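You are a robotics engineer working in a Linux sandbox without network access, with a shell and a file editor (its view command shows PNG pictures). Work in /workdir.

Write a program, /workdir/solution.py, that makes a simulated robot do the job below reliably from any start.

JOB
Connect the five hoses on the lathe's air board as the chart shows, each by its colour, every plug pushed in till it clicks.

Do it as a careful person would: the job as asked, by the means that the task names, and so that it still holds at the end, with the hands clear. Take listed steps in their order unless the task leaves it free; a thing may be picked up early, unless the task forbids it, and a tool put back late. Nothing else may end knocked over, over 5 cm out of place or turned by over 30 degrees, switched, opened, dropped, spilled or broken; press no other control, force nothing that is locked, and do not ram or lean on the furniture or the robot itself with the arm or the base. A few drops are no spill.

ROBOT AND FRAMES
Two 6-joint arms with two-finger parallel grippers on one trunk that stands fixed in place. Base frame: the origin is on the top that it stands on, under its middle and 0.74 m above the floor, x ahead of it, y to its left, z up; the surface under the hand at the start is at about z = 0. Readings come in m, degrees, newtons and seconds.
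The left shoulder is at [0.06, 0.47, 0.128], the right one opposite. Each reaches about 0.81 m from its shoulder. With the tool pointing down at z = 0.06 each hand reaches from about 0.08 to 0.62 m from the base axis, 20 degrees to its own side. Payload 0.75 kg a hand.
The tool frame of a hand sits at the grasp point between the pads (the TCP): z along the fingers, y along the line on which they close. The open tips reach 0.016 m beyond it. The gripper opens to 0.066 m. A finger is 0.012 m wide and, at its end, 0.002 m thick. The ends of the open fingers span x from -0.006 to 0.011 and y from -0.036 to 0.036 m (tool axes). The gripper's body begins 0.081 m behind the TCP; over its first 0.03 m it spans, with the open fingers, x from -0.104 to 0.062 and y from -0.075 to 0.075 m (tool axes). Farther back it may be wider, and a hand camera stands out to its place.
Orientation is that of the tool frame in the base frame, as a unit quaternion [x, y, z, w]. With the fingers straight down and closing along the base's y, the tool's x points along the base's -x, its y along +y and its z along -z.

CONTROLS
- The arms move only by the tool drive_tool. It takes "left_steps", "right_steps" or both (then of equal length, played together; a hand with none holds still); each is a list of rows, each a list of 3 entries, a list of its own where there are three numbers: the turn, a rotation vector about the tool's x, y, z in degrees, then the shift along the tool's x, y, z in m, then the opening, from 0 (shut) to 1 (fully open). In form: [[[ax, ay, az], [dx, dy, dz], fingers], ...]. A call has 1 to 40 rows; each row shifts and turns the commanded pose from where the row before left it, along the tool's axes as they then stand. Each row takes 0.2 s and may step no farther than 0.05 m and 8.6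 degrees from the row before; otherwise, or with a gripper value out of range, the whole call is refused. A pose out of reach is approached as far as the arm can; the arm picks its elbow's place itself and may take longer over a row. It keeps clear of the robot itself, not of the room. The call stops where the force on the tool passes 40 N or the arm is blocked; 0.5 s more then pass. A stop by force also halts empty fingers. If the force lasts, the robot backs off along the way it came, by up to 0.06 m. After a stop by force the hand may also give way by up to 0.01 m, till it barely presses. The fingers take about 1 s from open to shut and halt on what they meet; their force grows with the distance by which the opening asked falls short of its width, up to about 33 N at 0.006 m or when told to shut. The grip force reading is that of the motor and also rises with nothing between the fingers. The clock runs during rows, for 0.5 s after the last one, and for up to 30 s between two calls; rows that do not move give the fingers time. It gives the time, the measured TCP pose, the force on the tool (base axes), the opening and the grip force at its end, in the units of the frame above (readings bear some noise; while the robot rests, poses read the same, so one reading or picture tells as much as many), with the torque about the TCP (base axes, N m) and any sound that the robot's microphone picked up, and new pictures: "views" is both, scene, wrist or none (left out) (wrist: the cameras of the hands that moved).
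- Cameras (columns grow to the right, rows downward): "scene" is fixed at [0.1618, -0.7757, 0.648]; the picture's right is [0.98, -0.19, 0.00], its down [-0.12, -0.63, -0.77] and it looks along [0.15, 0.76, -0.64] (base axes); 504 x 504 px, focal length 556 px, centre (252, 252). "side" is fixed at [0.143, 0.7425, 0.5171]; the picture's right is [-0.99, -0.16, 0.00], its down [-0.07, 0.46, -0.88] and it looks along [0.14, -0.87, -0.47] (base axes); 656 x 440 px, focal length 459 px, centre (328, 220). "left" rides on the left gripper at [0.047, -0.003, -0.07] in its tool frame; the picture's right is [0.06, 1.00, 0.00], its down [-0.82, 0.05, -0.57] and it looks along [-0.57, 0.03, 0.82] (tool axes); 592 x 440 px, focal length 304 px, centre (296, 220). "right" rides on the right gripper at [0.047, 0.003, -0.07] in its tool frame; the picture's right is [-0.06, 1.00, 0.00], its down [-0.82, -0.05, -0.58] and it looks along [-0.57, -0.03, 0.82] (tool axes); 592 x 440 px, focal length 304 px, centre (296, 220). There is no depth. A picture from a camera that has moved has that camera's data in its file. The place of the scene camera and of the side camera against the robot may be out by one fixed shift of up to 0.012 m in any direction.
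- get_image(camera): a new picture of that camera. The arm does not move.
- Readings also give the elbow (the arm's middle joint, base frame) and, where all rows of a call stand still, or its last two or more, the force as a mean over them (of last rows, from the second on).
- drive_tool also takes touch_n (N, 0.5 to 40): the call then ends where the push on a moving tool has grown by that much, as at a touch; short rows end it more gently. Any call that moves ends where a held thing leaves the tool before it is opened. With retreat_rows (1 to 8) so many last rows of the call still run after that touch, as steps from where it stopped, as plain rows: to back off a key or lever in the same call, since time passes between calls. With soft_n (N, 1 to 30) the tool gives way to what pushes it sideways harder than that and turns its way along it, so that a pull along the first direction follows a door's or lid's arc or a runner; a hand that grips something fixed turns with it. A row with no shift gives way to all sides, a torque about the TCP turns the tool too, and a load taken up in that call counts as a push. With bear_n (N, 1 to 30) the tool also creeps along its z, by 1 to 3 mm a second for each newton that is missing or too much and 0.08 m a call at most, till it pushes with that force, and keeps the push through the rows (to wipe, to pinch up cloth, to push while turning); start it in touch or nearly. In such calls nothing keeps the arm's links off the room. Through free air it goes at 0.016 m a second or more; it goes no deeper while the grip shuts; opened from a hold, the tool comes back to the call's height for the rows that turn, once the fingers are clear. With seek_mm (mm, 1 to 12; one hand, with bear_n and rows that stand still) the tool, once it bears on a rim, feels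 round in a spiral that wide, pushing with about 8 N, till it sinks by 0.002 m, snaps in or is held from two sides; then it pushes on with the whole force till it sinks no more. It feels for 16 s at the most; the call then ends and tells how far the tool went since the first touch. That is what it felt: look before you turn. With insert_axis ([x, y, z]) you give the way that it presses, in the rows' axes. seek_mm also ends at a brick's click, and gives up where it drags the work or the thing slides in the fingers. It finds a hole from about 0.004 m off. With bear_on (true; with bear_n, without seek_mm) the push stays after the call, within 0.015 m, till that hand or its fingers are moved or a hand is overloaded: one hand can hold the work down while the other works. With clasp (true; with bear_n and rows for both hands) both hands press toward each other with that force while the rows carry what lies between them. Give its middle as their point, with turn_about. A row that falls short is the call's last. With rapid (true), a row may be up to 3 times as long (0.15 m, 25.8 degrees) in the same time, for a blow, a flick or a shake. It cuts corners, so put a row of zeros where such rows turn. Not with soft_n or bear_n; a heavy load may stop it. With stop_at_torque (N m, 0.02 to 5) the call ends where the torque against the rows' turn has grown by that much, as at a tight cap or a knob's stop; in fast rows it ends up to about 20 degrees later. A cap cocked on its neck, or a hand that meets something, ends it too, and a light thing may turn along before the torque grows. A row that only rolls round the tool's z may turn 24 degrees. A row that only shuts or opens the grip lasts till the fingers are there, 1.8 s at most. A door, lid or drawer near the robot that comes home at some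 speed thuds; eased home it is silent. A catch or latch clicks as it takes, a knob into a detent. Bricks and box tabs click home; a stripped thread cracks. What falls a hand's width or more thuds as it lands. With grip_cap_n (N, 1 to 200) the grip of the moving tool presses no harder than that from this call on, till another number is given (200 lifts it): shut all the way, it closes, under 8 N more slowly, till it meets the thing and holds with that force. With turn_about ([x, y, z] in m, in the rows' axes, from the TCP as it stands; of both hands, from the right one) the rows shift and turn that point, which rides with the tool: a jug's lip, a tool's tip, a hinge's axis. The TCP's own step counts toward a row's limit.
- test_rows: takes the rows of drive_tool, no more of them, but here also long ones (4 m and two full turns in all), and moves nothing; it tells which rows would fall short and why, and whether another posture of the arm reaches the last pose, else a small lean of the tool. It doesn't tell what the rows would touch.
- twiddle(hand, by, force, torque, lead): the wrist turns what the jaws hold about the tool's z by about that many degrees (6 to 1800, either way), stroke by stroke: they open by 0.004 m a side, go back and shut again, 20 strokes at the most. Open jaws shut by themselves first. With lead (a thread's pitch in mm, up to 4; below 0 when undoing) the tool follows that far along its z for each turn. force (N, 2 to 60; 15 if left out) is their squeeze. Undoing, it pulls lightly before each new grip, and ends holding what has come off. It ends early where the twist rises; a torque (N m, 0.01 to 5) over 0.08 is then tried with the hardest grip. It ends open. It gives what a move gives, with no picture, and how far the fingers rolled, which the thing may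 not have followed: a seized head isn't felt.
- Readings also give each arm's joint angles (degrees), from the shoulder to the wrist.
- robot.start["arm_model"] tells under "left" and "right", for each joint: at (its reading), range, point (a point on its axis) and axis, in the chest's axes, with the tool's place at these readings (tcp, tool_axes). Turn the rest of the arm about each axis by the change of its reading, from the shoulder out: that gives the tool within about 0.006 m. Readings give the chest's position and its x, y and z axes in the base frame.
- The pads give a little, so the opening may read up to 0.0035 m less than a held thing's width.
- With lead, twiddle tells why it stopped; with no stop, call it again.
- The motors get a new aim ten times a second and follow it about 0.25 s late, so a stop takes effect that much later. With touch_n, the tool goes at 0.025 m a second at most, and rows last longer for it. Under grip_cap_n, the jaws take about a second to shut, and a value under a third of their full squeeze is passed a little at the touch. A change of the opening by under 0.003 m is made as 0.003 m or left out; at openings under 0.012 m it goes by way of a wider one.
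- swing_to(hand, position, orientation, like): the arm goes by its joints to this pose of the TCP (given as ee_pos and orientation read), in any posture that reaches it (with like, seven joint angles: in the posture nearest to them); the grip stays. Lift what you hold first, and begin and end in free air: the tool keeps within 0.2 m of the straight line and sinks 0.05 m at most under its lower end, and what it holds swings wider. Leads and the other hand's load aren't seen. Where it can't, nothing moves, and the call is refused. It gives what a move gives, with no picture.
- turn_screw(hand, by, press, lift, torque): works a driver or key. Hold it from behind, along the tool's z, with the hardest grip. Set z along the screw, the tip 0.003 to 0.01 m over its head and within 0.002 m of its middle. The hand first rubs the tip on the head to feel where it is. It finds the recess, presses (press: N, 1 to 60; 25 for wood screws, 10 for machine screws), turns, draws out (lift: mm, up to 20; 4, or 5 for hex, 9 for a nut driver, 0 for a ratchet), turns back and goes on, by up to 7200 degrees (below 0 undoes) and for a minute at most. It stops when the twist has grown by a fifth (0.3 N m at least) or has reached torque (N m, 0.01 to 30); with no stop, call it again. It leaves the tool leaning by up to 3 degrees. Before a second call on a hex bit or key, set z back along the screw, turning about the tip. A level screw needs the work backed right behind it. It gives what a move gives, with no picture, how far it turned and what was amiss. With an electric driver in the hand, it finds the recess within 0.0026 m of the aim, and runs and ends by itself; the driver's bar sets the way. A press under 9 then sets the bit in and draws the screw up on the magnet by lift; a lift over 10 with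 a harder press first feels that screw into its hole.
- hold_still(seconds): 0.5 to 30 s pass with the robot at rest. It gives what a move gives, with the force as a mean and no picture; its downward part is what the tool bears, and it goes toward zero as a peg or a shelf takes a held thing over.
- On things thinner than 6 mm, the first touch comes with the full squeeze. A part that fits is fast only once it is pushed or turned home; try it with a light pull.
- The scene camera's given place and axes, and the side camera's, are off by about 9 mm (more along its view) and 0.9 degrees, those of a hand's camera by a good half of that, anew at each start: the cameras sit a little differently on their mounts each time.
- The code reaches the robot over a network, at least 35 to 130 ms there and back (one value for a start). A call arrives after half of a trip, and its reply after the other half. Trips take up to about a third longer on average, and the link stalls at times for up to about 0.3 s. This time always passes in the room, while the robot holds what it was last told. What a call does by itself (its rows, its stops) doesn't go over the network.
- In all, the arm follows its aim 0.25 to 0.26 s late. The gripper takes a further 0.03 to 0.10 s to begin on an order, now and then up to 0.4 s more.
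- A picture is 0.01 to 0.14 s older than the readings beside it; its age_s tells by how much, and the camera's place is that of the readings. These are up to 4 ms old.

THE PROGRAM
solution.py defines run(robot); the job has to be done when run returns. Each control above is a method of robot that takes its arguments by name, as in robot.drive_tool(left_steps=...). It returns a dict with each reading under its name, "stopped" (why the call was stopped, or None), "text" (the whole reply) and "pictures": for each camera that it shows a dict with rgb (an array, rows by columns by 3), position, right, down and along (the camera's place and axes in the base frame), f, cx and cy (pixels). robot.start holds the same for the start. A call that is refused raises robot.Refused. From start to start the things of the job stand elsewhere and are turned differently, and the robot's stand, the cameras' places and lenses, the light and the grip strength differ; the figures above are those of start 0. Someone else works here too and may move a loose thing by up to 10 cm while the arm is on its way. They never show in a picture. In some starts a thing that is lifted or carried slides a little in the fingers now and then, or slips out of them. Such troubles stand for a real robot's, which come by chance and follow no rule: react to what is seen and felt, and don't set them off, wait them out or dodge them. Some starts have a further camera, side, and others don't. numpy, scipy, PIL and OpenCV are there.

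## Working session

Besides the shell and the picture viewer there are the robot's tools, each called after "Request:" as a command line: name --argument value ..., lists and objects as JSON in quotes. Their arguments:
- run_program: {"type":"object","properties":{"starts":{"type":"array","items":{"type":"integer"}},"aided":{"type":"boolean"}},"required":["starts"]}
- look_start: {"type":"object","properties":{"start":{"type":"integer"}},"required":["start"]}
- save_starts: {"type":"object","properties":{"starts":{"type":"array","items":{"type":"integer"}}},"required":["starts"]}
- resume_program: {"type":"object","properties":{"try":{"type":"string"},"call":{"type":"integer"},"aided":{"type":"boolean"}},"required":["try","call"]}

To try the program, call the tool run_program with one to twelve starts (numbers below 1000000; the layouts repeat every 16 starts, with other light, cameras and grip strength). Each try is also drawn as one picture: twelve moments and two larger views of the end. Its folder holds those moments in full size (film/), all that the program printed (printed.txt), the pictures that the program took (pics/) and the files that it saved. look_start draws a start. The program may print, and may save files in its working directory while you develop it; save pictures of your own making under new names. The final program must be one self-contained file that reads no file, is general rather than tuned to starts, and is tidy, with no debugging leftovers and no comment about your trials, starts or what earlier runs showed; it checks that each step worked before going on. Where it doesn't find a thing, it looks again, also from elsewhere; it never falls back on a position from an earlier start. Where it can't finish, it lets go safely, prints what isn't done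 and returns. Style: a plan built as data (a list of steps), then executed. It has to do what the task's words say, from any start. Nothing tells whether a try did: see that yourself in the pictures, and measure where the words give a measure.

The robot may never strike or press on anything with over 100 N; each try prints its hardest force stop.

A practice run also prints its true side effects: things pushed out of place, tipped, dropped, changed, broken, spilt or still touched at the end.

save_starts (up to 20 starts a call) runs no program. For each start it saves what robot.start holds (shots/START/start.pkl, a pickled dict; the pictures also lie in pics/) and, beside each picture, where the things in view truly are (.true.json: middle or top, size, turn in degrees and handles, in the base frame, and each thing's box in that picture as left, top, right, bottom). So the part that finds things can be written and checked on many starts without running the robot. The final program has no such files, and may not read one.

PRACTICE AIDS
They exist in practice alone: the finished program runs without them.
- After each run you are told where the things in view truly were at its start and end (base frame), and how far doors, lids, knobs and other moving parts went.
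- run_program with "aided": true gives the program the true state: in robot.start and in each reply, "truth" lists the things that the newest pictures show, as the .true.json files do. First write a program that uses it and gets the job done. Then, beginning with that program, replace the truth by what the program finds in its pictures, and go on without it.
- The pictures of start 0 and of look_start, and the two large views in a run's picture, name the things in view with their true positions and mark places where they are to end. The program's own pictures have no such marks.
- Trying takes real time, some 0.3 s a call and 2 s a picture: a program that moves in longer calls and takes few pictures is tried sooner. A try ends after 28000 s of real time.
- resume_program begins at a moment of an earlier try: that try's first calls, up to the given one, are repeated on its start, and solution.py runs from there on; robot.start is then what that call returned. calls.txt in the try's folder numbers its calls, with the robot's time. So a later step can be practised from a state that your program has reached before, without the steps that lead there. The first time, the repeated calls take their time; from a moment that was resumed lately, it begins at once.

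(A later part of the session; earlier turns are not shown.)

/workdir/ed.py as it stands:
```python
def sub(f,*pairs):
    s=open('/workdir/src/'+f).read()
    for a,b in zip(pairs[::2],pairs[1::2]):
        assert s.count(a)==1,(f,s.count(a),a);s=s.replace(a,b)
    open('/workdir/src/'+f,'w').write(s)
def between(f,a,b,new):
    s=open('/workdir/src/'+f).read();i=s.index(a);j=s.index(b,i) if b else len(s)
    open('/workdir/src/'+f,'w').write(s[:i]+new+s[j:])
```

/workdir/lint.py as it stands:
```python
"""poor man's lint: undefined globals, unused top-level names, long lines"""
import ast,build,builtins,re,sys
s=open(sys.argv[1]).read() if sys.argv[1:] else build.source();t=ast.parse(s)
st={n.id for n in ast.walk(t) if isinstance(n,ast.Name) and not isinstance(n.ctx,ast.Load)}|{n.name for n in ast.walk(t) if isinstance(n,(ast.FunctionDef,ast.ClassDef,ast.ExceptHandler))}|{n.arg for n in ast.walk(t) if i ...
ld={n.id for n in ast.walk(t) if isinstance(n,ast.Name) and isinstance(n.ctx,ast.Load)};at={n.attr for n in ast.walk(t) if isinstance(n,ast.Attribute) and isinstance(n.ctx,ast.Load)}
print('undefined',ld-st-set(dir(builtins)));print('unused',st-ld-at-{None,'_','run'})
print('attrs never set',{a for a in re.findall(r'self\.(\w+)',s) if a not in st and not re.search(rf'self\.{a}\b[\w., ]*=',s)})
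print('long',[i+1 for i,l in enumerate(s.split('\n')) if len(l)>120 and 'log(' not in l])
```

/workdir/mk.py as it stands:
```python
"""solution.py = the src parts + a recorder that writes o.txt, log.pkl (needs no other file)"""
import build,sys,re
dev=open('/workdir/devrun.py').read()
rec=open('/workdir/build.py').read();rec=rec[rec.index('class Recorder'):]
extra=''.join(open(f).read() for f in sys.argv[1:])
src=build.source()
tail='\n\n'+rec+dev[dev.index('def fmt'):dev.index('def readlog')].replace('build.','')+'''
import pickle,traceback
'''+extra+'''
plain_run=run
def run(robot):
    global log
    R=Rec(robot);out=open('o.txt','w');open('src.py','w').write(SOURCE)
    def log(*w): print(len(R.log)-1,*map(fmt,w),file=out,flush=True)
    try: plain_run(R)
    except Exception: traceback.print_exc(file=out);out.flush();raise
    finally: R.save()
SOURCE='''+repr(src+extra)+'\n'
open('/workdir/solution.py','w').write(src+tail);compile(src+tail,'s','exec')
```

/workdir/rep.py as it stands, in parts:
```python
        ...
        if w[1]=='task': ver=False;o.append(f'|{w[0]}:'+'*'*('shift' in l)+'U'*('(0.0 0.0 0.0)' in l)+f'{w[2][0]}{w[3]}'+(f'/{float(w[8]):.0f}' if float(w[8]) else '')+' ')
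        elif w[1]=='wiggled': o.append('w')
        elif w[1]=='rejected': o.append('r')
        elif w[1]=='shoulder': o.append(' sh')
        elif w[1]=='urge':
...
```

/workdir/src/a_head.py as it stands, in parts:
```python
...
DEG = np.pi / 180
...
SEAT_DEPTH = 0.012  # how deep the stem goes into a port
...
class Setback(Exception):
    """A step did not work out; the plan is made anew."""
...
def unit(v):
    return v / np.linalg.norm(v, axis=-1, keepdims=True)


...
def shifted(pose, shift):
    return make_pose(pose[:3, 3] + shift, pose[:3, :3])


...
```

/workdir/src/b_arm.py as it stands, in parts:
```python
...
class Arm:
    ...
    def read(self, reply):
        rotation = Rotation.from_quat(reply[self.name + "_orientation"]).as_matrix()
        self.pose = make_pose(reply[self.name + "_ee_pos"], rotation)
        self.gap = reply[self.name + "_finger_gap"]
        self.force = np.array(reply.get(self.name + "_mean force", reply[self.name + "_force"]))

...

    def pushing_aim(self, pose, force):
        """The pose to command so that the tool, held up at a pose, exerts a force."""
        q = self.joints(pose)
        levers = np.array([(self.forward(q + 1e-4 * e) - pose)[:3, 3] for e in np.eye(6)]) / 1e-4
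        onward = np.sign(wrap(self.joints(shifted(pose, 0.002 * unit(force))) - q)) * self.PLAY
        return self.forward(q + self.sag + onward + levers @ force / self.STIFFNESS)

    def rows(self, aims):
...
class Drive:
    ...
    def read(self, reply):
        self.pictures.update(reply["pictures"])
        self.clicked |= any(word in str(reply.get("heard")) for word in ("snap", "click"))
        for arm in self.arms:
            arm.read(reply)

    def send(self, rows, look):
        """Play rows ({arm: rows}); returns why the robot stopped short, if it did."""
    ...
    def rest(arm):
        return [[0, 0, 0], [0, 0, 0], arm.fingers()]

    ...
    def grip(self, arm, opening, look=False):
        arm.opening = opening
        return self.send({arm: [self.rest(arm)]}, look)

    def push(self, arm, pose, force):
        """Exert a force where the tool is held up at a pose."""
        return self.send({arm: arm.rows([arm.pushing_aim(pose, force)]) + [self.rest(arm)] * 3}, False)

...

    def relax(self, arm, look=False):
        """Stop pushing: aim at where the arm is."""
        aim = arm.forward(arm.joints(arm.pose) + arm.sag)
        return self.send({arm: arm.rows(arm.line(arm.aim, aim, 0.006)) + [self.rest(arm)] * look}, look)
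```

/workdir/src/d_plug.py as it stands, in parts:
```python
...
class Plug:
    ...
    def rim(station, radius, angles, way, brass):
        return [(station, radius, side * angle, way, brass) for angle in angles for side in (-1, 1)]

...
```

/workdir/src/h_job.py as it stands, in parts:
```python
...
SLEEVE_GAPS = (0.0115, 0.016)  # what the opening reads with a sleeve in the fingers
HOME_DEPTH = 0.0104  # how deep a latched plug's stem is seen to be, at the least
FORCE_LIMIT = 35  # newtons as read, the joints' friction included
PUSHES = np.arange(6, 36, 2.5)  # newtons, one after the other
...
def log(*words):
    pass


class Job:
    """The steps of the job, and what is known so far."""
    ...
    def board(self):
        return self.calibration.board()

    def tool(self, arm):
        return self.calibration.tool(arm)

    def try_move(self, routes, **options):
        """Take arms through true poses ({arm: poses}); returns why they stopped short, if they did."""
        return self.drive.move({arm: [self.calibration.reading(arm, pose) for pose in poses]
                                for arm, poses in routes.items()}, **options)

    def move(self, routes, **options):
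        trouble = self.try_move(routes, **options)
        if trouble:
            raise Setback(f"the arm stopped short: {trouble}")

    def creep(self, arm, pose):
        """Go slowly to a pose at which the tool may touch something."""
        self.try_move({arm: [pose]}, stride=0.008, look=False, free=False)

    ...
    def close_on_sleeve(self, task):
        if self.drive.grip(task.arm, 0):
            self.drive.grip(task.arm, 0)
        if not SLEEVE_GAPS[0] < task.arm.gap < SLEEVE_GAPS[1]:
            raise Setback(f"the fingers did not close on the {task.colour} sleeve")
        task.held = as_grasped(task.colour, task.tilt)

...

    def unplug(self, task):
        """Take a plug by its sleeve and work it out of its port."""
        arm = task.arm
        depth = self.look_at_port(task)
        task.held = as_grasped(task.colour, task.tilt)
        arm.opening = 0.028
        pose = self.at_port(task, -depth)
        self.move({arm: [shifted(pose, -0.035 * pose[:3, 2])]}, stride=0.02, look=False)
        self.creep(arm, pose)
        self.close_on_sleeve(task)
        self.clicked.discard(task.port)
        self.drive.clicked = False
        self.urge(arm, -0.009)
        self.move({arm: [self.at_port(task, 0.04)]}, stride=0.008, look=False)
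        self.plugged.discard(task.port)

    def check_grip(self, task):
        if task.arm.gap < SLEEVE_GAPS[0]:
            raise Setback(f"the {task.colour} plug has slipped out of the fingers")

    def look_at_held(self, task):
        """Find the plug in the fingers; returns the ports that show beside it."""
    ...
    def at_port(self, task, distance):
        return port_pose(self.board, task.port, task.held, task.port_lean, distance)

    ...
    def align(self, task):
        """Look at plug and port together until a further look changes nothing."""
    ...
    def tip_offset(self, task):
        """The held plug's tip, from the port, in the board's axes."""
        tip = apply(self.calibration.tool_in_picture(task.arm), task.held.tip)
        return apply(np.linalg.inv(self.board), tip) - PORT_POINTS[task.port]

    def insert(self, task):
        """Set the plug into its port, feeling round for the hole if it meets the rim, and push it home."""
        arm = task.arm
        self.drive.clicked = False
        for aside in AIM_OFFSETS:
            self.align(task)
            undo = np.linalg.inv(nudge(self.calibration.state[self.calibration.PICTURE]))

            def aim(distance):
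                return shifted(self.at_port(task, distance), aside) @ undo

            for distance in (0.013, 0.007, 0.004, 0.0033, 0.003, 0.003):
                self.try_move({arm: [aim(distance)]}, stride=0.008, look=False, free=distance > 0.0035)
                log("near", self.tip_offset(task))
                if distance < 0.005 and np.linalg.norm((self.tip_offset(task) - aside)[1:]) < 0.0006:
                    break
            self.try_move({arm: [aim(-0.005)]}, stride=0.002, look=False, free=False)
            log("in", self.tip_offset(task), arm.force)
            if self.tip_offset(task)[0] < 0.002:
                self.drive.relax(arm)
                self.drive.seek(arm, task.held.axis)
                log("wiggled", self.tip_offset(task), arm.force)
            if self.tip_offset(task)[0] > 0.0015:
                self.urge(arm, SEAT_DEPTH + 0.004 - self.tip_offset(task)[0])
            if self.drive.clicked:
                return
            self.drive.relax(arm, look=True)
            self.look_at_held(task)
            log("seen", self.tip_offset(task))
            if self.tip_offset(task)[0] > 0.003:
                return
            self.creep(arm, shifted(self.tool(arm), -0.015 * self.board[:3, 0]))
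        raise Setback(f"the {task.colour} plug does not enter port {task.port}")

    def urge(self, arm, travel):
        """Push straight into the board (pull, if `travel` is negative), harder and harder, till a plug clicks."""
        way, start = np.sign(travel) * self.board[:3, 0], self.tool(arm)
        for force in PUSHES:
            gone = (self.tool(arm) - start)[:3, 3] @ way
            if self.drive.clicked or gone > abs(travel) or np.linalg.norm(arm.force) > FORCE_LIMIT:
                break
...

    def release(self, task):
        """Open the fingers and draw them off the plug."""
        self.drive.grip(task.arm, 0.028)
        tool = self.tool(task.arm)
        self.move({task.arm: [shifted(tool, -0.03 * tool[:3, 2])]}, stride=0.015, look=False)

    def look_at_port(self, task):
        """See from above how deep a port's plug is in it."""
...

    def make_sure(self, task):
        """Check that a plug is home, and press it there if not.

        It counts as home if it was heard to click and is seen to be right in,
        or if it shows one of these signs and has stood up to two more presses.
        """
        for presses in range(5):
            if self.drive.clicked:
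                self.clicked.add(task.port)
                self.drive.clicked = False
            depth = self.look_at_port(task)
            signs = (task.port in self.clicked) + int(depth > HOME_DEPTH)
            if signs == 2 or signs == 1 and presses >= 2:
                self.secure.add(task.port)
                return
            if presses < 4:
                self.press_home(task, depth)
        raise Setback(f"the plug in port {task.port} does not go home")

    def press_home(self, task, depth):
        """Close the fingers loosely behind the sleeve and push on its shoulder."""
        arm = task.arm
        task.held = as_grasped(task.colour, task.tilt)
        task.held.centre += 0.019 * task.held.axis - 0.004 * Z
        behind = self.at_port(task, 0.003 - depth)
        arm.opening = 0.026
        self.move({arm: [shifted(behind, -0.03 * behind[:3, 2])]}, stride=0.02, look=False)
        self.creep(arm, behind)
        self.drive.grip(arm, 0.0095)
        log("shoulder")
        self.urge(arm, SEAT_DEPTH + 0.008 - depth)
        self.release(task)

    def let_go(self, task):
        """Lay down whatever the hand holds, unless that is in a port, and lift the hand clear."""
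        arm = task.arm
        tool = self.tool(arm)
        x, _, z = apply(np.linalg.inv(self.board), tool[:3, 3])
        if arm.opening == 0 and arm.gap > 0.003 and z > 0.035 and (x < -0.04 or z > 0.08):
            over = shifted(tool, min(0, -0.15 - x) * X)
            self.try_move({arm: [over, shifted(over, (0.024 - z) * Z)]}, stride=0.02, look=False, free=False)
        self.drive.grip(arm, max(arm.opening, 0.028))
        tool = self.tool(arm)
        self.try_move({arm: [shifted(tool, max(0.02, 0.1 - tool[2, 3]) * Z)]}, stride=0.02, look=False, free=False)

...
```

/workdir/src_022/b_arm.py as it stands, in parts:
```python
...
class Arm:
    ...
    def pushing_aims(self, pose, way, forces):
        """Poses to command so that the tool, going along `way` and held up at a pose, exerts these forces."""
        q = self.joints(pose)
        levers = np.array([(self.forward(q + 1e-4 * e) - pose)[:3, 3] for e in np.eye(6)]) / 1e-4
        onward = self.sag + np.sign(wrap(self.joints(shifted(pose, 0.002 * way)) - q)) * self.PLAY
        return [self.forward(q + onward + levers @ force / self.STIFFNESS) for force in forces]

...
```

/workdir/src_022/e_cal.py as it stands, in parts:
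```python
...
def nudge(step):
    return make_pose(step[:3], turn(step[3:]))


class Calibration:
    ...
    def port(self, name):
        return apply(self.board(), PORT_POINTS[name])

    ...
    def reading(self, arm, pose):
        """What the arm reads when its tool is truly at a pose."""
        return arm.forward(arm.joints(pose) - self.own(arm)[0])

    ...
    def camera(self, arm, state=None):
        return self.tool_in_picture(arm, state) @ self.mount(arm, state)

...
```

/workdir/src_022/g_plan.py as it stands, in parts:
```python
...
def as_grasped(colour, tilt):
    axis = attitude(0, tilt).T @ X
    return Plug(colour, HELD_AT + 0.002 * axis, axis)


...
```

```bash
cd /workdir && cp -r src src_024 && python3 - <<'E'
from ed import *
sub('b_arm.py','def pushing_aim(self, pose, force):','def pushing_aim(self, pose, way, force):',
 '"""The pose to command so that the tool, held up at a pose, exerts a force."""','"""The pose to command so that the tool, going along `way` and held up at a pose, exerts a force."""',
 '0.002 * unit(force)','0.002 * way')
between('b_arm.py','    def push(','    def relax(','''    def push(self, arm, pose, way, force):
        """Go along `way` to a pose and exert a force there; a strong one is held for a steady reading."""
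        hold = [self.rest(arm)] * 3 * bool(force @ way > 12)
        return self.send({arm: arm.rows([arm.pushing_aim(pose, way, force)]) + hold}, False)

''')
between('h_job.py','FORCE_LIMIT =','\n\ndef log','''FORCE_LIMIT = 36  # newtons as read, the joints' friction included
FIRM, GENTLE = 36, 14  # the most newtons for a stem that is in its hole, and for one that may be on the rim
FEED, FEED_STIFFNESS = 0.00125, 2300  # a step of a push, and the newtons that a metre of lag is turned into
RIM = -0.0005  # the depth at which a tip is seen to meet a port's face
AIM_OFFSETS = np.array([[0, 0, 0.3], [0, 1.3, 0], [0, -1.3, 0], [0, 0, 1.3], [0, 0, -1.3], [0, 0, 0]]) / 1000
MODE = [0]
''')
between('h_job.py','    def insert(','    def release(','''    def insert(self, task):
        """Push the plug into its port, and see that it is in there if no click was heard."""
        self.drive.clicked = False
        MODE[0] += 1
        log("mode", MODE[0] % 2)
        for _ in range(3):
            self.align(task)
            self.enter(task)
            if self.drive.clicked:
                return
            self.drive.relax(task.arm, look=True)
            self.look_at_held(task)
            log("seen", self.tip_offset(task))
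            if self.tip_offset(task)[0] > 0.003:
                return
            self.creep(task.arm, shifted(self.tool(task.arm), -0.015 * self.board[:3, 0]))
        raise Setback(f"the {task.colour} plug does not enter port {task.port}")

    def enter(self, task):
        """Feed the plug into its port; where it meets the rim instead, draw back and try a little to one side.

        A picture tells least about distances along the line of sight, and the touch on the rim makes up for that.
        """
        arm = task.arm
        at_face = self.at_port(task, 0) @ np.linalg.inv(nudge(self.calibration.state[self.calibration.PICTURE]))
        sight = self.calibration.port(task.port) - self.calibration.camera(arm)[:3, 3]
        aside = np.zeros(3)
        for offset in AIM_OFFSETS:
            for distance in (0.014, 0.008):
                self.try_move({arm: [shifted(at_face, aside - distance * X)]}, stride=0.008, look=False)
            if self.feed(arm, shifted(at_face, aside), 1, SEAT_DEPTH + 0.004, held=True):
                return
            touch = (self.tool(arm) - at_face)[0, 3] - RIM
            aside = sight / sight[0] * np.clip(touch, -0.004, 0.004) + offset
            log("rim", touch, aside)

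    def feed(self, arm, line, way, end, held=False):
        """Feed the tool along the ports' axis through the pose `line`, inwards (1) or outwards (-1), up to `end`.

        Whatever the tool lags behind is turned into a straight push, which grows till a plug clicks.
        A plug that is `held` is left to the hole to guide. Returns False if it was stopped at the rim.
        """
        way = way * self.board[:3, 0]
        fed, steer, relief = (self.tool(arm) - line)[:3, 3] @ way, np.zeros(3), np.zeros(3)
        while not self.drive.clicked:
            off = (self.tool(arm) - line)[:3, 3]
            gone = off @ way
            force = max(0, fed - gone) * FEED_STIFFNESS
            log("feed", float(force), arm.force, off, arm.gap)
            if held and gone < 0.002 and force > GENTLE:
                return False
            if gone > end or force > FIRM or np.linalg.norm(arm.force) > FORCE_LIMIT:
                break
            if not held or gone < -0.0025:
                steer = np.clip(steer - 0.6 * (off - gone * way), -0.004, 0.004)
            if force > 12 and MODE[0] % 2:
                relief += 0.3 * (arm.force - (arm.force @ way) * way)
            pose = self.calibration.reading(arm, shifted(line, (min(fed, gone) + FEED) * way + steer))
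            fed += FEED
            if self.drive.push(arm, pose, way, force * way + relief):
                log("STOP")
                break
        log("fed", self.drive.clicked, arm.force, (self.tool(arm) - line)[:3, 3])
        self.drive.relax(arm)
        return True

''')
sub('h_job.py','self.urge(arm, -0.009)','self.feed(arm, self.tool(arm), -1, 0.009)',
 'self.urge(arm, SEAT_DEPTH + 0.008 - depth)','self.feed(arm, behind, 1, SEAT_DEPTH + 0.009 - depth)',
 'behind = self.at_port(task, 0.003 - depth)','behind = self.at_port(task, 0.004 - depth)')
E
python3 mk.py; python3 lint.py; grep -n "BOARD\|def fits" -A0 src/f_bench.py; sed -n 1,82p src/f_bench.py
```

```text
undefined set()
unused {'words', '__init__'}
attrs never set set()
long []
45:    def fits(self, pose, opening):


# ---------------------------------------------------------------- the bench

# Upright parts of the robot: x, y, radius, height.
POSTS = [(0.0, 0.0, 0.05, 1.0)] + [(0.06, y, radius, height) for y in (-0.47, 0.47)
                                   for radius, height in ((0.11, 0.025), (0.075, 0.2))]
# The board's blocks, the fittings on them and the chart, as two corners in the board's frame.
BLOCKS = np.array([[[-0.002, -0.33, 0], [0.2, 0.33, 0.091]],
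                   [[0.005, -0.33, 0], [0.2, 0.33, 0.14]],
                   [[0.11, -0.4, 0], [0.4, 0.4, 0.5]]])


def gripper_points(opening):
    """Points on the gripper's outline, in the tool frame."""
    half = opening / 2
    corners = [(-0.004, 0.008, half + 0.002, 0.016), (-0.012, 0.016, half + 0.014, -0.015),
               (-0.018, 0.022, half + 0.020, -0.035), (-0.024, 0.028, half + 0.028, -0.058),
               (-0.020, 0.025, 0.077, -0.072), (-0.020, 0.025, 0.077, -0.105), (0.040, 0.062, 0.012, -0.075),
               (-0.104, -0.075, 0.022, -0.085), (-0.125, -0.075, 0.022, -0.125), (-0.035, 0.035, 0.035, -0.16)]
    return np.array([(x, side * y, z) for low, high, y, z in corners for x in (low, high) for side in (-1, 1)])


class Bench:
    """What lies on the bench and what stands on it, as seen in some views."""

    CELL = 0.0025
    GRID = np.dstack(np.meshgrid(np.arange(-0.06, 0.6, CELL), np.arange(-0.6, 0.6, CELL), HOSE_RADIUS))

    def __init__(self, board, plugged):
        self.board = board
        self.seats = np.array([apply(board, PORT_POINTS[name] - X * back)
                               for name in plugged for back in (0.015, 0.035, 0.055)]).reshape(-1, 3)
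        self.plugs = []
        self.hoses = {colour: np.empty((0, 3)) for colour in CHART}

    def clearance(self, points):
        """Each point's distance from the board, the plugs in it and the robot's posts."""
        local = apply(np.linalg.inv(self.board), points)
        distances = [np.max(np.maximum(low - local, local - high), axis=-1) for low, high in BLOCKS]
        distances += [np.maximum(np.hypot(points[..., 0] - x, points[..., 1] - y) - radius, points[..., 2] - height)
                      for x, y, radius, height in POSTS]
        return np.min(distances, axis=0)

    def fits(self, pose, opening):
        points = apply(pose, gripper_points(opening))
        seats = np.linalg.norm(points[:, None] - self.seats, axis=2).min(initial=1)
        return self.clearance(points).min() > 0.004 and seats > 0.016 and points[4:, 2].min() > 0.008

    def is_free(self, view, points):
        """Whether points of the bench are near enough to be seen well and not on the board or the robot."""
        return (self.clearance(points) > 0.001) & (points[..., 0] > -0.06) \
            & (points[..., 0] < self.board[0, 3] + 0.07) & (np.linalg.norm(points - view.eye, axis=-1) < 0.55)

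    def take_in(self, view):
        free = self.is_free(view, self.GRID)
        for colour in CHART:
            cells = ndimage.binary_opening(view.sample(view.likeness[colour], self.GRID) > 0.55, np.ones((2, 2)))
            cells &= ~ndimage.maximum_filter(ndimage.minimum_filter(cells, 13), 21)
            self.hoses[colour] = np.concatenate([self.hoses[colour], self.GRID[cells & free]])
        allowed = self.is_free(view, view.on_level(SLEEVE_RADIUS)[0])
        seats = unit(self.seats - view.eye)
        for colour in CHART:
            self.plugs += [plug for plug in lying_plugs(view, colour, allowed)
                           if np.all(seats @ unit(plug.centre - view.eye) < np.cos(3 * DEG))]
        self.plugs.sort(key=lambda plug: -plug.match)
        self.plugs = [plug for i, plug in enumerate(self.plugs) if not any(
            better.colour == plug.colour and np.linalg.norm(better.centre - plug.centre) < 0.04
            for better in self.plugs[:i])]

    def loose(self, colour):
        return [plug for plug in self.plugs if plug.colour == colour][:2]

    def room(self, plug, reach=0.011):
        """How far from a plug's axis the nearest other thing lies, within `reach` of its middle."""
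        room = 0.03
        for colour, points in self.hoses.items():
            along, across, _ = np.abs((points - plug.centre) @ plug.frame).T
            itself = across < (0.016 if colour == plug.colour else 0.008 * (colour == "yellow") * (along > 0.007))
            near = np.sort(across[(along < reach) & ~itself])
            room = min([room, *near[3:4]])
        return room
```

```bash
cd /workdir && cat > st2.py <<'E'
import sys,glob,re,numpy as np
def vec(l,k=0): return np.array(list(map(float,re.findall(r'\(([^)]*)\)',l)[k].split())))
f=lambda v:','.join('%.1f'%x for x in v)
for d in sorted(x for a in sys.argv[1:] for x in glob.glob(f'/workdir/runs/{a}*')):
    o='';U=[]
    for l in open(d+'/o.txt').read().split('\n'):
        w=l.split()
        if len(w)<2: continue
        if w[1]=='task': o+=f'\n{w[0]} {w[2][0]}{w[3]}'
        elif w[1]=='mode': o+=' M'+w[2]
        elif w[1]=='shoulder': o+=' SH'
        elif w[1]=='STOP': o+=' STOP'
        elif w[1]=='depth' : o+=' d%.1f'%(float(w[3])*1000)
        elif w[1]=='verify': o+=' V' if ' V' not in o.split('\n')[-1] else ''
        elif w[1]=='feed': U.append((float(w[2]),vec(l),vec(l,1)))
        elif w[1]=='rim': o+=f' RIM({f(U[-1][2])})';U=[]
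        elif w[1]=='fed':
            at=lambda F:next((u[2] for u in U if u[0]>F),U[-1][2]);m=max(U,key=lambda u:np.linalg.norm(u[1]))
            o+=' [%.1f %s] F%.0f/%.0f,%.0f,%.0f'%(at(7)[0],f(at(14)),max(u[0] for u in U),*m[1])+('C' if 'True' in l else 'x(%s)'%f(vec(l,1)));U=[]
    print(d[14:],o)
E
sed -i "s/elif w\[1\]=='wiggled': o.append('w')/elif w[1]=='rim': o.append('w')\n        elif w[1]=='STOP': o.append('S')\n        elif w[1]=='feed': n=float(w[2])\n        elif w[1]=='fed': o.append('%.0f'%n+('C' if 'True' in l else 'x'))/" rep.py
```

```text
(no output)
```

Request:
run_program --starts '[1,3,4]' --aided true

```text
start 1: the program ran to its end; ended at 711 s after 447 calls; force stops 0; side effects: none; picture: runs/025_start1/film.png
truly, at the start (base frame, m): blue hose middle [0.194, 0.101, 0.004]; blue hose plug middle [0.213, 0.271, 0.007], turned -125.0 degrees; blue hose plug middle [0.167, -0.068, 0.007], turned -126.0 degrees; yellow hose middle [0.233, 0.165, 0.006]; yellow hose plug middle [0.285, 0.328, 0.007], turned -131.0 degrees; yellow hose plug middle [0.157, 0.013, 0.008], turned 61.0 degrees; white hose middle [0.35, -0.12, 0.012]; white hose plug middle [0.392, 0.041, 0.008], turned 175.0 degrees; white hose plug middle [0.254, -0.256, 0.008], turned -43.0 degrees; red hose middle [0.308, -0.189, 0.004]; red hose plug middle [0.31, -0.018, 0.007], turned -130.0 degrees; red hose plug middle [0.306, -0.36, 0.007], turned -120.0 degrees; green hose middle [0.343, -0.307, 0.005]; green hose plug middle [0.351, -0.137, 0.007], turned 177.0 degrees; green hose plug middle [0.329, -0.478, 0.007], turned -6.0 degrees; hose chart middle [0.644, -0.06, 0.193], turned -90.0 degrees
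truly, at the end (base frame, m): blue hose middle [0.334, 0.156, 0.038]; blue hose plug middle [0.419, 0.23, 0.046], turned 101.0 degrees; blue hose plug middle [0.419, 0.075, 0.046], turned -46.0 degrees; yellow hose middle [0.332, 0.091, 0.035]; yellow hose plug middle [0.42, 0.15, 0.046], turned -176.0 degrees; yellow hose plug middle [0.419, 0.025, 0.046], turned -80.0 degrees; white hose middle [0.328, -0.056, 0.038]; white hose plug middle [0.42, -0.025, 0.046], turned 88.0 degrees; white hose plug middle [0.419, -0.095, 0.046], turned 91.0 degrees; red hose middle [0.332, -0.21, 0.04]; red hose plug middle [0.42, -0.28, 0.046], turned -92.0 degrees; red hose plug middle [0.42, -0.145, 0.046], turned -97.0 degrees; green hose middle [0.334, -0.27, 0.036]; green hose plug middle [0.42, -0.195, 0.046], turned 92.0 degrees; green hose plug middle [0.419, -0.35, 0.046], turned 78.0 degrees; run capacitor middle [0.45, -0.735, 0.044], turned -90.0 degrees

start 3: the program ran to its end; ended at 680 s after 431 calls; force stops 0; side effects: none; picture: runs/025_start3/film.png
truly, at the start (base frame, m): blue hose middle [0.201, 0.141, 0.004]; blue hose plug middle [0.238, 0.308, 0.007], turned -140.0 degrees; blue hose plug middle [0.162, -0.026, 0.007], turned -127.0 degrees; yellow hose middle [0.371, 0.041, 0.004]; yellow hose plug middle [0.379, 0.212, 0.007], turned -123.0 degrees; yellow hose plug middle [0.364, -0.13, 0.007], turned -127.0 degrees; white hose middle [0.315, -0.05, 0.004]; white hose plug middle [0.327, 0.121, 0.007], turned -128.0 degrees; white hose plug middle [0.302, -0.22, 0.007], turned -126.0 degrees; red hose middle [0.227, -0.269, 0.004]; red hose plug middle [0.234, -0.098, 0.007], turned -131.0 degrees; red hose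 plug middle [0.22, -0.44, 0.007], turned -121.0 degrees; green hose middle [0.306, -0.319, 0.004]; green hose plug middle [0.274, -0.151, 0.007], turned -113.0 degrees; green hose plug middle [0.337, -0.487, 0.007], turned -111.0 degrees; hose chart middle [0.644, -0.06, 0.193], turned -90.0 degrees
truly, at the end (base frame, m): blue hose middle [0.333, 0.156, 0.04]; blue hose plug middle [0.419, 0.075, 0.046], turned 12.0 degrees; blue hose plug middle [0.419, 0.23, 0.046], turned 86.0 degrees; yellow hose middle [0.332, 0.091, 0.036]; yellow hose plug middle [0.42, 0.15, 0.046], turned -93.0 degrees; yellow hose plug middle [0.42, 0.025, 0.046], turned -89.0 degrees; white hose middle [0.328, -0.057, 0.038]; white hose plug middle [0.419, -0.025, 0.046], turned -80.0 degrees; white hose plug middle [0.419, -0.095, 0.046], turned -70.0 degrees; red hose middle [0.332, -0.21, 0.039]; red hose plug middle [0.42, -0.28, 0.046], turned -127.0 degrees; red hose plug middle [0.42, -0.145, 0.046], turned -97.0 degrees; green hose middle [0.335, -0.27, 0.035]; green hose plug middle [0.419, -0.35, 0.046], turned -119.0 degrees; green hose plug middle [0.42, -0.195, 0.046], turned -81.0 degrees; run capacitor middle [0.45, -0.735, 0.044], turned -90.0 degrees

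start 4: the program ran to its end; ended at 835 s after 588 calls; force stops 0; side effects: none; picture: runs/025_start4/film.png
truly, at the start (base frame, m): blue hose middle [0.354, 0.083, 0.004]; blue hose plug middle [0.339, 0.253, 0.007], turned -129.0 degrees; blue hose plug middle [0.369, -0.088, 0.007], turned -120.0 degrees; yellow hose middle [0.19, 0.034, 0.004]; yellow hose plug middle [0.194, 0.205, 0.007], turned -126.0 degrees; yellow hose plug middle [0.188, -0.137, 0.007], turned -119.0 degrees; white hose middle [0.381, -0.081, 0.004]; white hose plug middle [0.367, 0.089, 0.007], turned -118.0 degrees; white hose plug middle [0.394, -0.252, 0.007], turned -116.0 degrees; red hose middle [0.24, -0.208, 0.004]; red hose plug middle [0.274, -0.041, 0.007], turned -151.0 degrees; red hose plug middle [0.224, -0.378, 0.007], turned -103.0 degrees; green hose middle [0.313, -0.222, 0.004]; green hose plug middle [0.302, -0.051, 0.007], turned -119.0 degrees; green hose plug middle [0.324, -0.393, 0.007], turned -117.0 degrees; hose chart middle [0.643, -0.056, 0.193], turned -90.0 degrees
truly, at the end (base frame, m): blue hose middle [0.334, 0.156, 0.035]; blue hose plug middle [0.42, 0.23, 0.046], turned 166.0 degrees; blue hose plug middle [0.419, 0.075, 0.046], turned 72.0 degrees; yellow hose middle [0.331, 0.092, 0.037]; yellow hose plug middle [0.419, 0.025, 0.046], turned -160.0 degrees; yellow hose plug middle [0.42, 0.15, 0.046], turned 3.0 degrees; white hose middle [0.329, -0.057, 0.036]; white hose plug middle [0.42, -0.095, 0.046], turned -90.0 degrees; white hose plug middle [0.42, -0.025, 0.046], turned -87.0 degrees; red hose middle [0.331, -0.209, 0.04]; red hose plug middle [0.419, -0.145, 0.047], turned 80.0 degrees;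 red hose plug middle [0.419, -0.28, 0.046], turned 90.0 degrees; green hose middle [0.334, -0.269, 0.036]; green hose plug middle [0.419, -0.195, 0.046], turned 96.0 degrees; green hose plug middle [0.419, -0.35, 0.046], turned 19.0 degrees; black filter knob middle [0.1, 0.71, 0.159], turned -90.0 degrees
```

```bash
cd /workdir; cp -r src src_025; python3 st2.py 025 | cut -c1-260; python3 rep.py 025
```

```text
025_start1 
9 rP M1 [4.3 8.2,-0.1,0.4] F20/-27,-8,-1C d11.5
59 rVALVE M0 [6.2 8.0,0.1,0.2] F19/-27,-18,-0C d12.0
98 rOPEN M1 [6.1 9.0,-0.4,-0.3] F19/-26,-1,-3C d11.8
140 rB M0 [4.5 8.3,0.3,-0.3] F26/-29,-6,-1C d12.9
182 lTEST M1 [3.5 7.3,-0.1,0.1] F26/-31,6,-3C d12.9
228 lGAUGE M0 [3.9 6.1,-0.7,0.2] F24/-24,16,-2C d12.7
270 lOUT M1 [3.9 8.1,-0.0,-0.1] F21/-27,4,-1C d11.7
313 lSUPPLY M0 [3.0 7.1,-0.5,0.1] F21/-27,12,-2C d11.6
353 rCLOSE M1 [5.0 7.9,0.2,0.2] F21/-32,-4,-1C d13.8
397 rA M0 [4.5 8.4,0.1,-0.0] F21/-27,-12,-1C d13.4 V d11.8 d13.1 d11.6 d12.7 d11.8 d11.1 d12.5 d13.6 d11.6
025_start3 
9 lTEST M1 [5.8 6.7,-0.3,0.1] F20/-27,6,-1C d13.2
52 lGAUGE M0 [3.1 6.9,-0.6,0.5] F24/-29,13,-1C d12.7
94 rP M1 [2.5 6.5,-0.4,0.9] F22/-29,-6,-2C d11.8
136 rVALVE M0 [0.5 8.5,-0.0,0.1] F17/-20,-20,-1C d11.6
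175 rOPEN M1 [1.9 6.3,-0.0,0.5] F18/-30,-3,-1C d11.2
215 rB M0 [2.8 6.7,-0.2,0.1] F25/-29,-8,-0C d12.4
256 lOUT M1 [3.8 7.3,0.2,0.1] F21/-29,2,-0C d11.8
299 lSUPPLY M0 [7.0 8.0,-0.2,0.0] F22/-28,10,-0C d11.9
341 rCLOSE M1 [5.6 6.4,0.1,-0.2] F19/-28,-3,2C d13.3
382 rA M0 [4.2 6.9,-0.4,0.1] F21/-26,-9,-1C d13.1 V d11.5 d13.1 d11.9 d13.2 d11.4 d11.4 d12.1 d13.1 d11.2
025_start4 
9 rP M1 [4.2 7.9,-0.5,-0.2] F22/-26,-4,0C d12.4
52 rVALVE M0 [3.5 7.5,0.2,0.2] F20/-31,-23,2x(8.2,-0.1,0.0) d8.9 SH [5.4 5.7,0.5,2.9] F37/-32,-4,-1x(6.3,-0.4,2.3) d7.4 SH [6.9 7.3,0.9,1.3] F38/-23,11,2x(7.8,-0.2,1.3) d7.3 SH [7.4 7.6,0.1,2.6] F37/-32,-10,-1x(7.9,-0.0,1.8) d7.6 SH [7.1 7.4,0.6,1.8] F34/-27,-
194 lOUT M1 [6.1 7.7,0.1,1.0] F17/-27,7,2C d12.4
238 lSUPPLY M0 [2.2 5.8,-0.6,0.8] F25/-27,10,2C d11.4
278 rOPEN M1 [2.4 6.9,-0.5,0.3] F22/-28,-2,-1C d11.3
322 rB M0 [7.5 8.4,0.2,-0.7] F21/-31,-12,1C d11.8
364 rCLOSE M1 [4.9 9.3,-0.4,-0.3] F18/-26,-6,0C d13.5
406 rA M0 [7.0 8.6,0.3,-0.1] F26/-33,-11,0C d12.6
450 lTEST M1 [5.5 6.5,-0.7,0.8] F21/-28,8,-2C d10.2 SH [1.6 8.2,-0.1,0.5] F34/-37,5,-2x(8.9,0.6,0.8) d10.4 SH [7.8 8.2,-0.0,1.3] F33/-37,5,0x(8.6,0.7,1.6) d10.6
543 lGAUGE M0 [1.7 5.5,-0.1,-0.0] F20/-28,18,-1C d12.7 V d11.7 d11.1 d11.2 d11.7 d12.0 d12.4 d11.6 d13.3 d11.2
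025_start1 |9:rP/10 17C 11.5|59:rVALVE 19C 12.0|98:rOPEN 17C 11.8|140:rB 26C 12.9|182:lTEST 26C 12.9|228:lGAUGE 21C 12.7|270:lOUT 20C 11.7|313:lSUPPLY 20C 11.6|353:rCLOSE 19C 13.8|397:rA 21C 13.4|435:V 11.8 13.1 11.6 12.7 11.8 11.1 12.5 13.6 11.6|447 left [] 
025_start3 |9:lTEST/-20 20C 13.2|52:lGAUGE 21C 12.7|94:rP 22C 11.8|136:rVALVE 17C 11.6|175:rOPEN 18C 11.2|215:rB 25C 12.4|256:lOUT 21C 11.8|299:lSUPPLY 19C 11.9|341:rCLOSE 19C 13.3|382:rA 20C 13.1|419:V 11.5 13.1 11.9 13.2 11.4 11.4 12.1 13.1 11.2|431 left [] 
025_start4 |9:rP/-20 22C 12.4|52:rVALVE 20x 8.9 sh37x 7.4 sh38x 7.3 sh37x 7.6 sh34C 11.5|194:lOUT 17C 12.4|238:lSUPPLY 25C 11.4|278:rOPEN 21C 11.3|322:rB 21C 11.8|364:rCLOSE 18C 13.5|406:rA 26C 12.6|450:lTEST 21C 10.2 sh34x 10.4 sh33x 10.6|543:lGAUGE 19C 12.7|577:V 11.7 11.1 11.2 11.7 12.0 12.4 11.6 13.3 11.2|588 left [] 
```

```bash
cd /workdir && python3 - <<'E'
from ed import *
sub('h_job.py','MODE = [0]\n','','''        MODE[0] += 1
        log("mode", MODE[0] % 2)
''','','if force > 12 and MODE[0] % 2:','if force > 12:',
'HOME_DEPTH = 0.0104  # how deep a latched plug\'s stem is seen to be, at the least','HOME_DEPTHS = (0.0093, 0.0114)  # seen less deep than the first, a stem is not latched; deeper than the second, it is')
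between('h_job.py','    def unplug(','    def check_grip(','''    def take_at_port(self, task, depth):
        """Close the fingers on the sleeve of a plug that is in a port."""
        arm = task.arm
        task.held = as_grasped(task.colour, task.tilt)
        arm.opening = 0.028
        pose = self.at_port(task, -depth)
        self.move({arm: [shifted(pose, -0.035 * pose[:3, 2])]}, stride=0.02, look=False)
        self.creep(arm, pose)
        self.close_on_sleeve(task)

    def unplug(self, task):
        """Take a plug by its sleeve and pull it out of its port."""
        self.take_at_port(task, self.look_at_port(task))
        self.clicked.discard(task.port)
        self.drive.clicked = False
        self.feed(task.arm, self.tool(task.arm), -1, 0.009)
        self.move({task.arm: [self.at_port(task, 0.04)]}, stride=0.008, look=False)
        self.plugged.discard(task.port)

''')
between('h_job.py','    def make_sure(','    def let_go(','''    def make_sure(self, task):
        """Check that a plug is home, and press it there if not.

        It counts as home if it was heard to click and is still seen to be in,
        or if it is seen to be right in and two more presses have changed nothing.
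        """
        presses = [self.press_sleeve, self.press_shoulder] * 2
        for count in range(len(presses) + 1):
            if self.drive.clicked:
                self.clicked.add(task.port)
                self.drive.clicked = False
            depth = self.look_at_port(task)
            if depth > HOME_DEPTHS[0] and task.port in self.clicked or depth > HOME_DEPTHS[1] and count >= 2:
                self.secure.add(task.port)
                return
            if count < len(presses):
                presses[count](task, depth)
                self.release(task)
        raise Setback(f"the plug in port {task.port} does not go home")

    def press_sleeve(self, task, depth):
        """Take a new hold on the sleeve, lift it out of its droop and push."""
        self.take_at_port(task, depth)
        log("regrip")
        self.feed(task.arm, shifted(self.tool(task.arm), 0.001 * Z - depth * X), 1, SEAT_DEPTH + 0.004, held=True)

    def press_shoulder(self, task, depth):
        """Close the fingers loosely behind the sleeve and push on its shoulder."""
        arm = task.arm
        task.held = as_grasped(task.colour, SHOULDER[0] * DEG)
        task.held.centre += 0.019 * task.held.axis - SHOULDER[1] * Z
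        behind = self.at_port(task, 0.004 - depth)
        arm.opening = 0.026
        self.move({arm: [shifted(behind, -0.03 * behind[:3, 2])]}, stride=0.02, look=False)
        self.creep(arm, behind)
        self.drive.grip(arm, 0.0095)
        log("shoulder", SHOULDER)
        self.feed(arm, behind, 1, SEAT_DEPTH + 0.009 - depth)

''')
sub('h_job.py','RIM = -0.0005','SHOULDER = [20, 0.004]\nRIM = -0.0005')
E
cat > x9.py <<'E'
_n=[0];_enter=Job.enter;_sleeve=Job.press_sleeve;_shoulder=Job.press_shoulder;_first=[0]
def enter(s,task):
    global FIRM
    FIRM=11;_enter(s,task);FIRM=36;_first[0]=1
def sleeve(s,task,depth):
    if not _first[0]: return _sleeve(s,task,depth)
    _first[0]=0;_n[0]+=1;k=_n[0]%3
    if k==1: return _sleeve(s,task,depth)
    SHOULDER[:]=[13,.004] if k==2 else [20,0.0]
    _shoulder(s,task,depth)
Job.enter=enter;Job.press_sleeve=sleeve
E
sed -i "s/elif w\[1\]=='shoulder': o+=' SH'/elif w[1]=='shoulder': o+=' SH'+w[2][1:]\n        elif w[1]=='regrip': o+=' RG'/" st2.py
sed -i "s/elif w\[1\]=='shoulder': o.append(' sh')/elif w[1]=='shoulder': o.append(' sh')\n        elif w[1]=='regrip': o.append(' rg')/" rep.py
python3 mk.py x9.py; python3 lint.py
```

```text
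undefined set()
unused {'words', '__init__'}
attrs never set set()
long []
```

Request:
run_program --starts '[5,6,7]' --aided true

```text
start 5: the program ran to its end; ended at 939 s after 680 calls; force stops 0; side effects: none; picture: runs/026_start5/film.png
truly, at the start (base frame, m): blue hose middle [0.126, 0.055, 0.005]; blue hose plug middle [0.068, 0.216, 0.008], turned 20.0 degrees; blue hose plug middle [0.188, -0.105, 0.008], turned -163.0 degrees; yellow hose middle [0.328, 0.215, 0.004]; yellow hose plug middle [0.373, 0.38, 0.007], turned -135.0 degrees; yellow hose plug middle [0.282, 0.05, 0.007], turned -139.0 degrees; white hose middle [0.375, 0.032, 0.004]; white hose plug middle [0.348, 0.2, 0.007], turned -124.0 degrees; white hose plug middle [0.399, -0.137, 0.007], turned -124.0 degrees; red hose middle [0.167, -0.173, 0.004]; red hose plug middle [0.188, -0.004, 0.007], turned -128.0 degrees; red hose plug middle [0.145, -0.343, 0.007], turned -123.0 degrees; green hose middle [0.313, -0.187, 0.004]; green hose plug middle [0.362, -0.023, 0.007], turned -141.0 degrees; green hose plug middle [0.264, -0.351, 0.007], turned -134.0 degrees; hose chart middle [0.644, -0.06, 0.193], turned -90.0 degrees
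truly, at the end (base frame, m): blue hose middle [0.334, 0.153, 0.042]; blue hose plug middle [0.419, 0.076, 0.046], turned 88.0 degrees; blue hose plug middle [0.419, 0.23, 0.046], turned 90.0 degrees; yellow hose middle [0.331, 0.092, 0.037]; yellow hose plug middle [0.42, 0.025, 0.046], turned 82.0 degrees; yellow hose plug middle [0.42, 0.15, 0.046], turned -83.0 degrees; white hose middle [0.326, -0.062, 0.023]; white hose plug middle [0.41, -0.024, 0.04], turned -170.0 degrees; white hose plug middle [0.419, -0.095, 0.046], turned -91.0 degrees; red hose middle [0.331, -0.212, 0.039]; red hose plug middle [0.419, -0.28, 0.046], turned 92.0 degrees; red hose plug middle [0.419, -0.146, 0.046], turned 93.0 degrees; green hose middle [0.334, -0.27, 0.035]; green hose plug middle [0.419, -0.195, 0.046], turned -157.0 degrees; green hose plug middle [0.42, -0.35, 0.046], turned 61.0 degrees; black filter knob middle [0.1, 0.71, 0.159], turned -90.0 degrees
Not done: the white hose from VALVE to P.

start 6: the program ran to its end; ended at 960 s after 692 calls; force stops 1, the hardest at 40 N; side effects: none; picture: runs/026_start6/film.png
truly, at the start (base frame, m): blue hose middle [0.173, 0.044, 0.006]; blue hose plug middle [0.185, 0.215, 0.008], turned 175.0 degrees; blue hose plug middle [0.158, -0.126, 0.008], turned -4.0 degrees; yellow hose middle [0.3, 0.14, 0.004]; yellow hose plug middle [0.33, 0.309, 0.007], turned -131.0 degrees; yellow hose plug middle [0.271, -0.028, 0.007], turned -135.0 degrees; white hose middle [0.353, -0.06, 0.004]; white hose plug middle [0.318, 0.108, 0.007], turned -112.0 degrees; white hose plug middle [0.388, -0.227, 0.007], turned -110.0 degrees; red hose middle [0.167, -0.171, 0.004]; red hose plug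 middle [0.118, -0.008, 0.007], turned -125.0 degrees; red hose plug middle [0.236, -0.327, 0.007], turned -86.0 degrees; green hose middle [0.177, -0.161, 0.007]; green hose plug middle [0.204, 0.008, 0.007], turned 170.0 degrees; green hose plug middle [0.139, -0.327, 0.007], turned -13.0 degrees; hose chart middle [0.641, -0.05, 0.193], turned -89.0 degrees
truly, at the end (base frame, m): blue hose middle [0.333, 0.153, 0.042]; blue hose plug middle [0.42, 0.23, 0.046], turned 89.0 degrees; blue hose plug middle [0.419, 0.076, 0.046], turned 88.0 degrees; yellow hose middle [0.331, 0.093, 0.036]; yellow hose plug middle [0.42, 0.15, 0.046], turned -108.0 degrees; yellow hose plug middle [0.42, 0.026, 0.046], turned -19.0 degrees; white hose middle [0.328, -0.058, 0.036]; white hose plug middle [0.419, -0.095, 0.046], turned -89.0 degrees; white hose plug middle [0.42, -0.025, 0.046], turned -86.0 degrees; red hose middle [0.331, -0.21, 0.036]; red hose plug middle [0.419, -0.145, 0.046], turned 115.0 degrees; red hose plug middle [0.419, -0.28, 0.046], turned 31.0 degrees; green hose middle [0.334, -0.27, 0.039]; green hose plug middle [0.419, -0.35, 0.046], turned 99.0 degrees; green hose plug middle [0.419, -0.195, 0.046], turned -106.0 degrees; teal bowl guard middle [0.1, 0.71, 0.108], turned -90.0 degrees

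start 7: the program ran to its end; ended at 919 s after 681 calls; force stops 0; side effects: none; picture: runs/026_start7/film.png
truly, at the start (base frame, m): blue hose middle [0.373, 0.241, 0.007]; blue hose plug middle [0.318, 0.402, 0.007], turned 24.0 degrees; blue hose plug middle [0.41, 0.074, 0.007], turned -175.0 degrees; yellow hose middle [0.339, 0.224, 0.004]; yellow hose plug middle [0.401, 0.384, 0.007], turned -153.0 degrees; yellow hose plug middle [0.281, 0.063, 0.007], turned -138.0 degrees; white hose middle [0.33, -0.175, 0.004]; white hose plug middle [0.31, -0.005, 0.007], turned -117.0 degrees; white hose plug middle [0.349, -0.345, 0.007], turned -115.0 degrees; red hose middle [0.364, -0.276, 0.004]; red hose plug middle [0.371, -0.105, 0.007], turned -131.0 degrees; red hose plug middle [0.357, -0.447, 0.007], turned -121.0 degrees; green hose middle [0.284, -0.268, 0.004]; green hose plug middle [0.303, -0.098, 0.007], turned -130.0 degrees; green hose plug middle [0.266, -0.438, 0.007], turned -128.0 degrees; g clamp middle [0.65, 0.4, 0.013], turned -105.0 degrees
truly, at the end (base frame, m): blue hose middle [0.334, 0.154, 0.037]; blue hose plug middle [0.419, 0.23, 0.046], turned -90.0 degrees; blue hose plug middle [0.419, 0.075, 0.046], turned -90.0 degrees; yellow hose middle [0.331, 0.092, 0.039]; yellow hose plug middle [0.419, 0.15, 0.046], turned 109.0 degrees; yellow hose plug middle [0.42, 0.025, 0.046], turned -86.0 degrees; white hose middle [0.328, -0.059, 0.036]; white hose plug middle [0.419, -0.026, 0.046], turned -102.0 degrees; white hose plug middle [0.42, -0.095, 0.046], turned -85.0 degrees; red hose middle [0.331, -0.21, 0.036]; red hose plug middle [0.419, -0.145, 0.046], turned 153.0 degrees; red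 hose plug middle [0.419, -0.28, 0.046], turned -84.0 degrees; green hose middle [0.334, -0.271, 0.039]; green hose plug middle [0.42, -0.195, 0.046], turned 91.0 degrees; green hose plug middle [0.42, -0.35, 0.046], turned 89.0 degrees; black filter knob middle [0.1, 0.71, 0.159], turned -90.0 degrees
```

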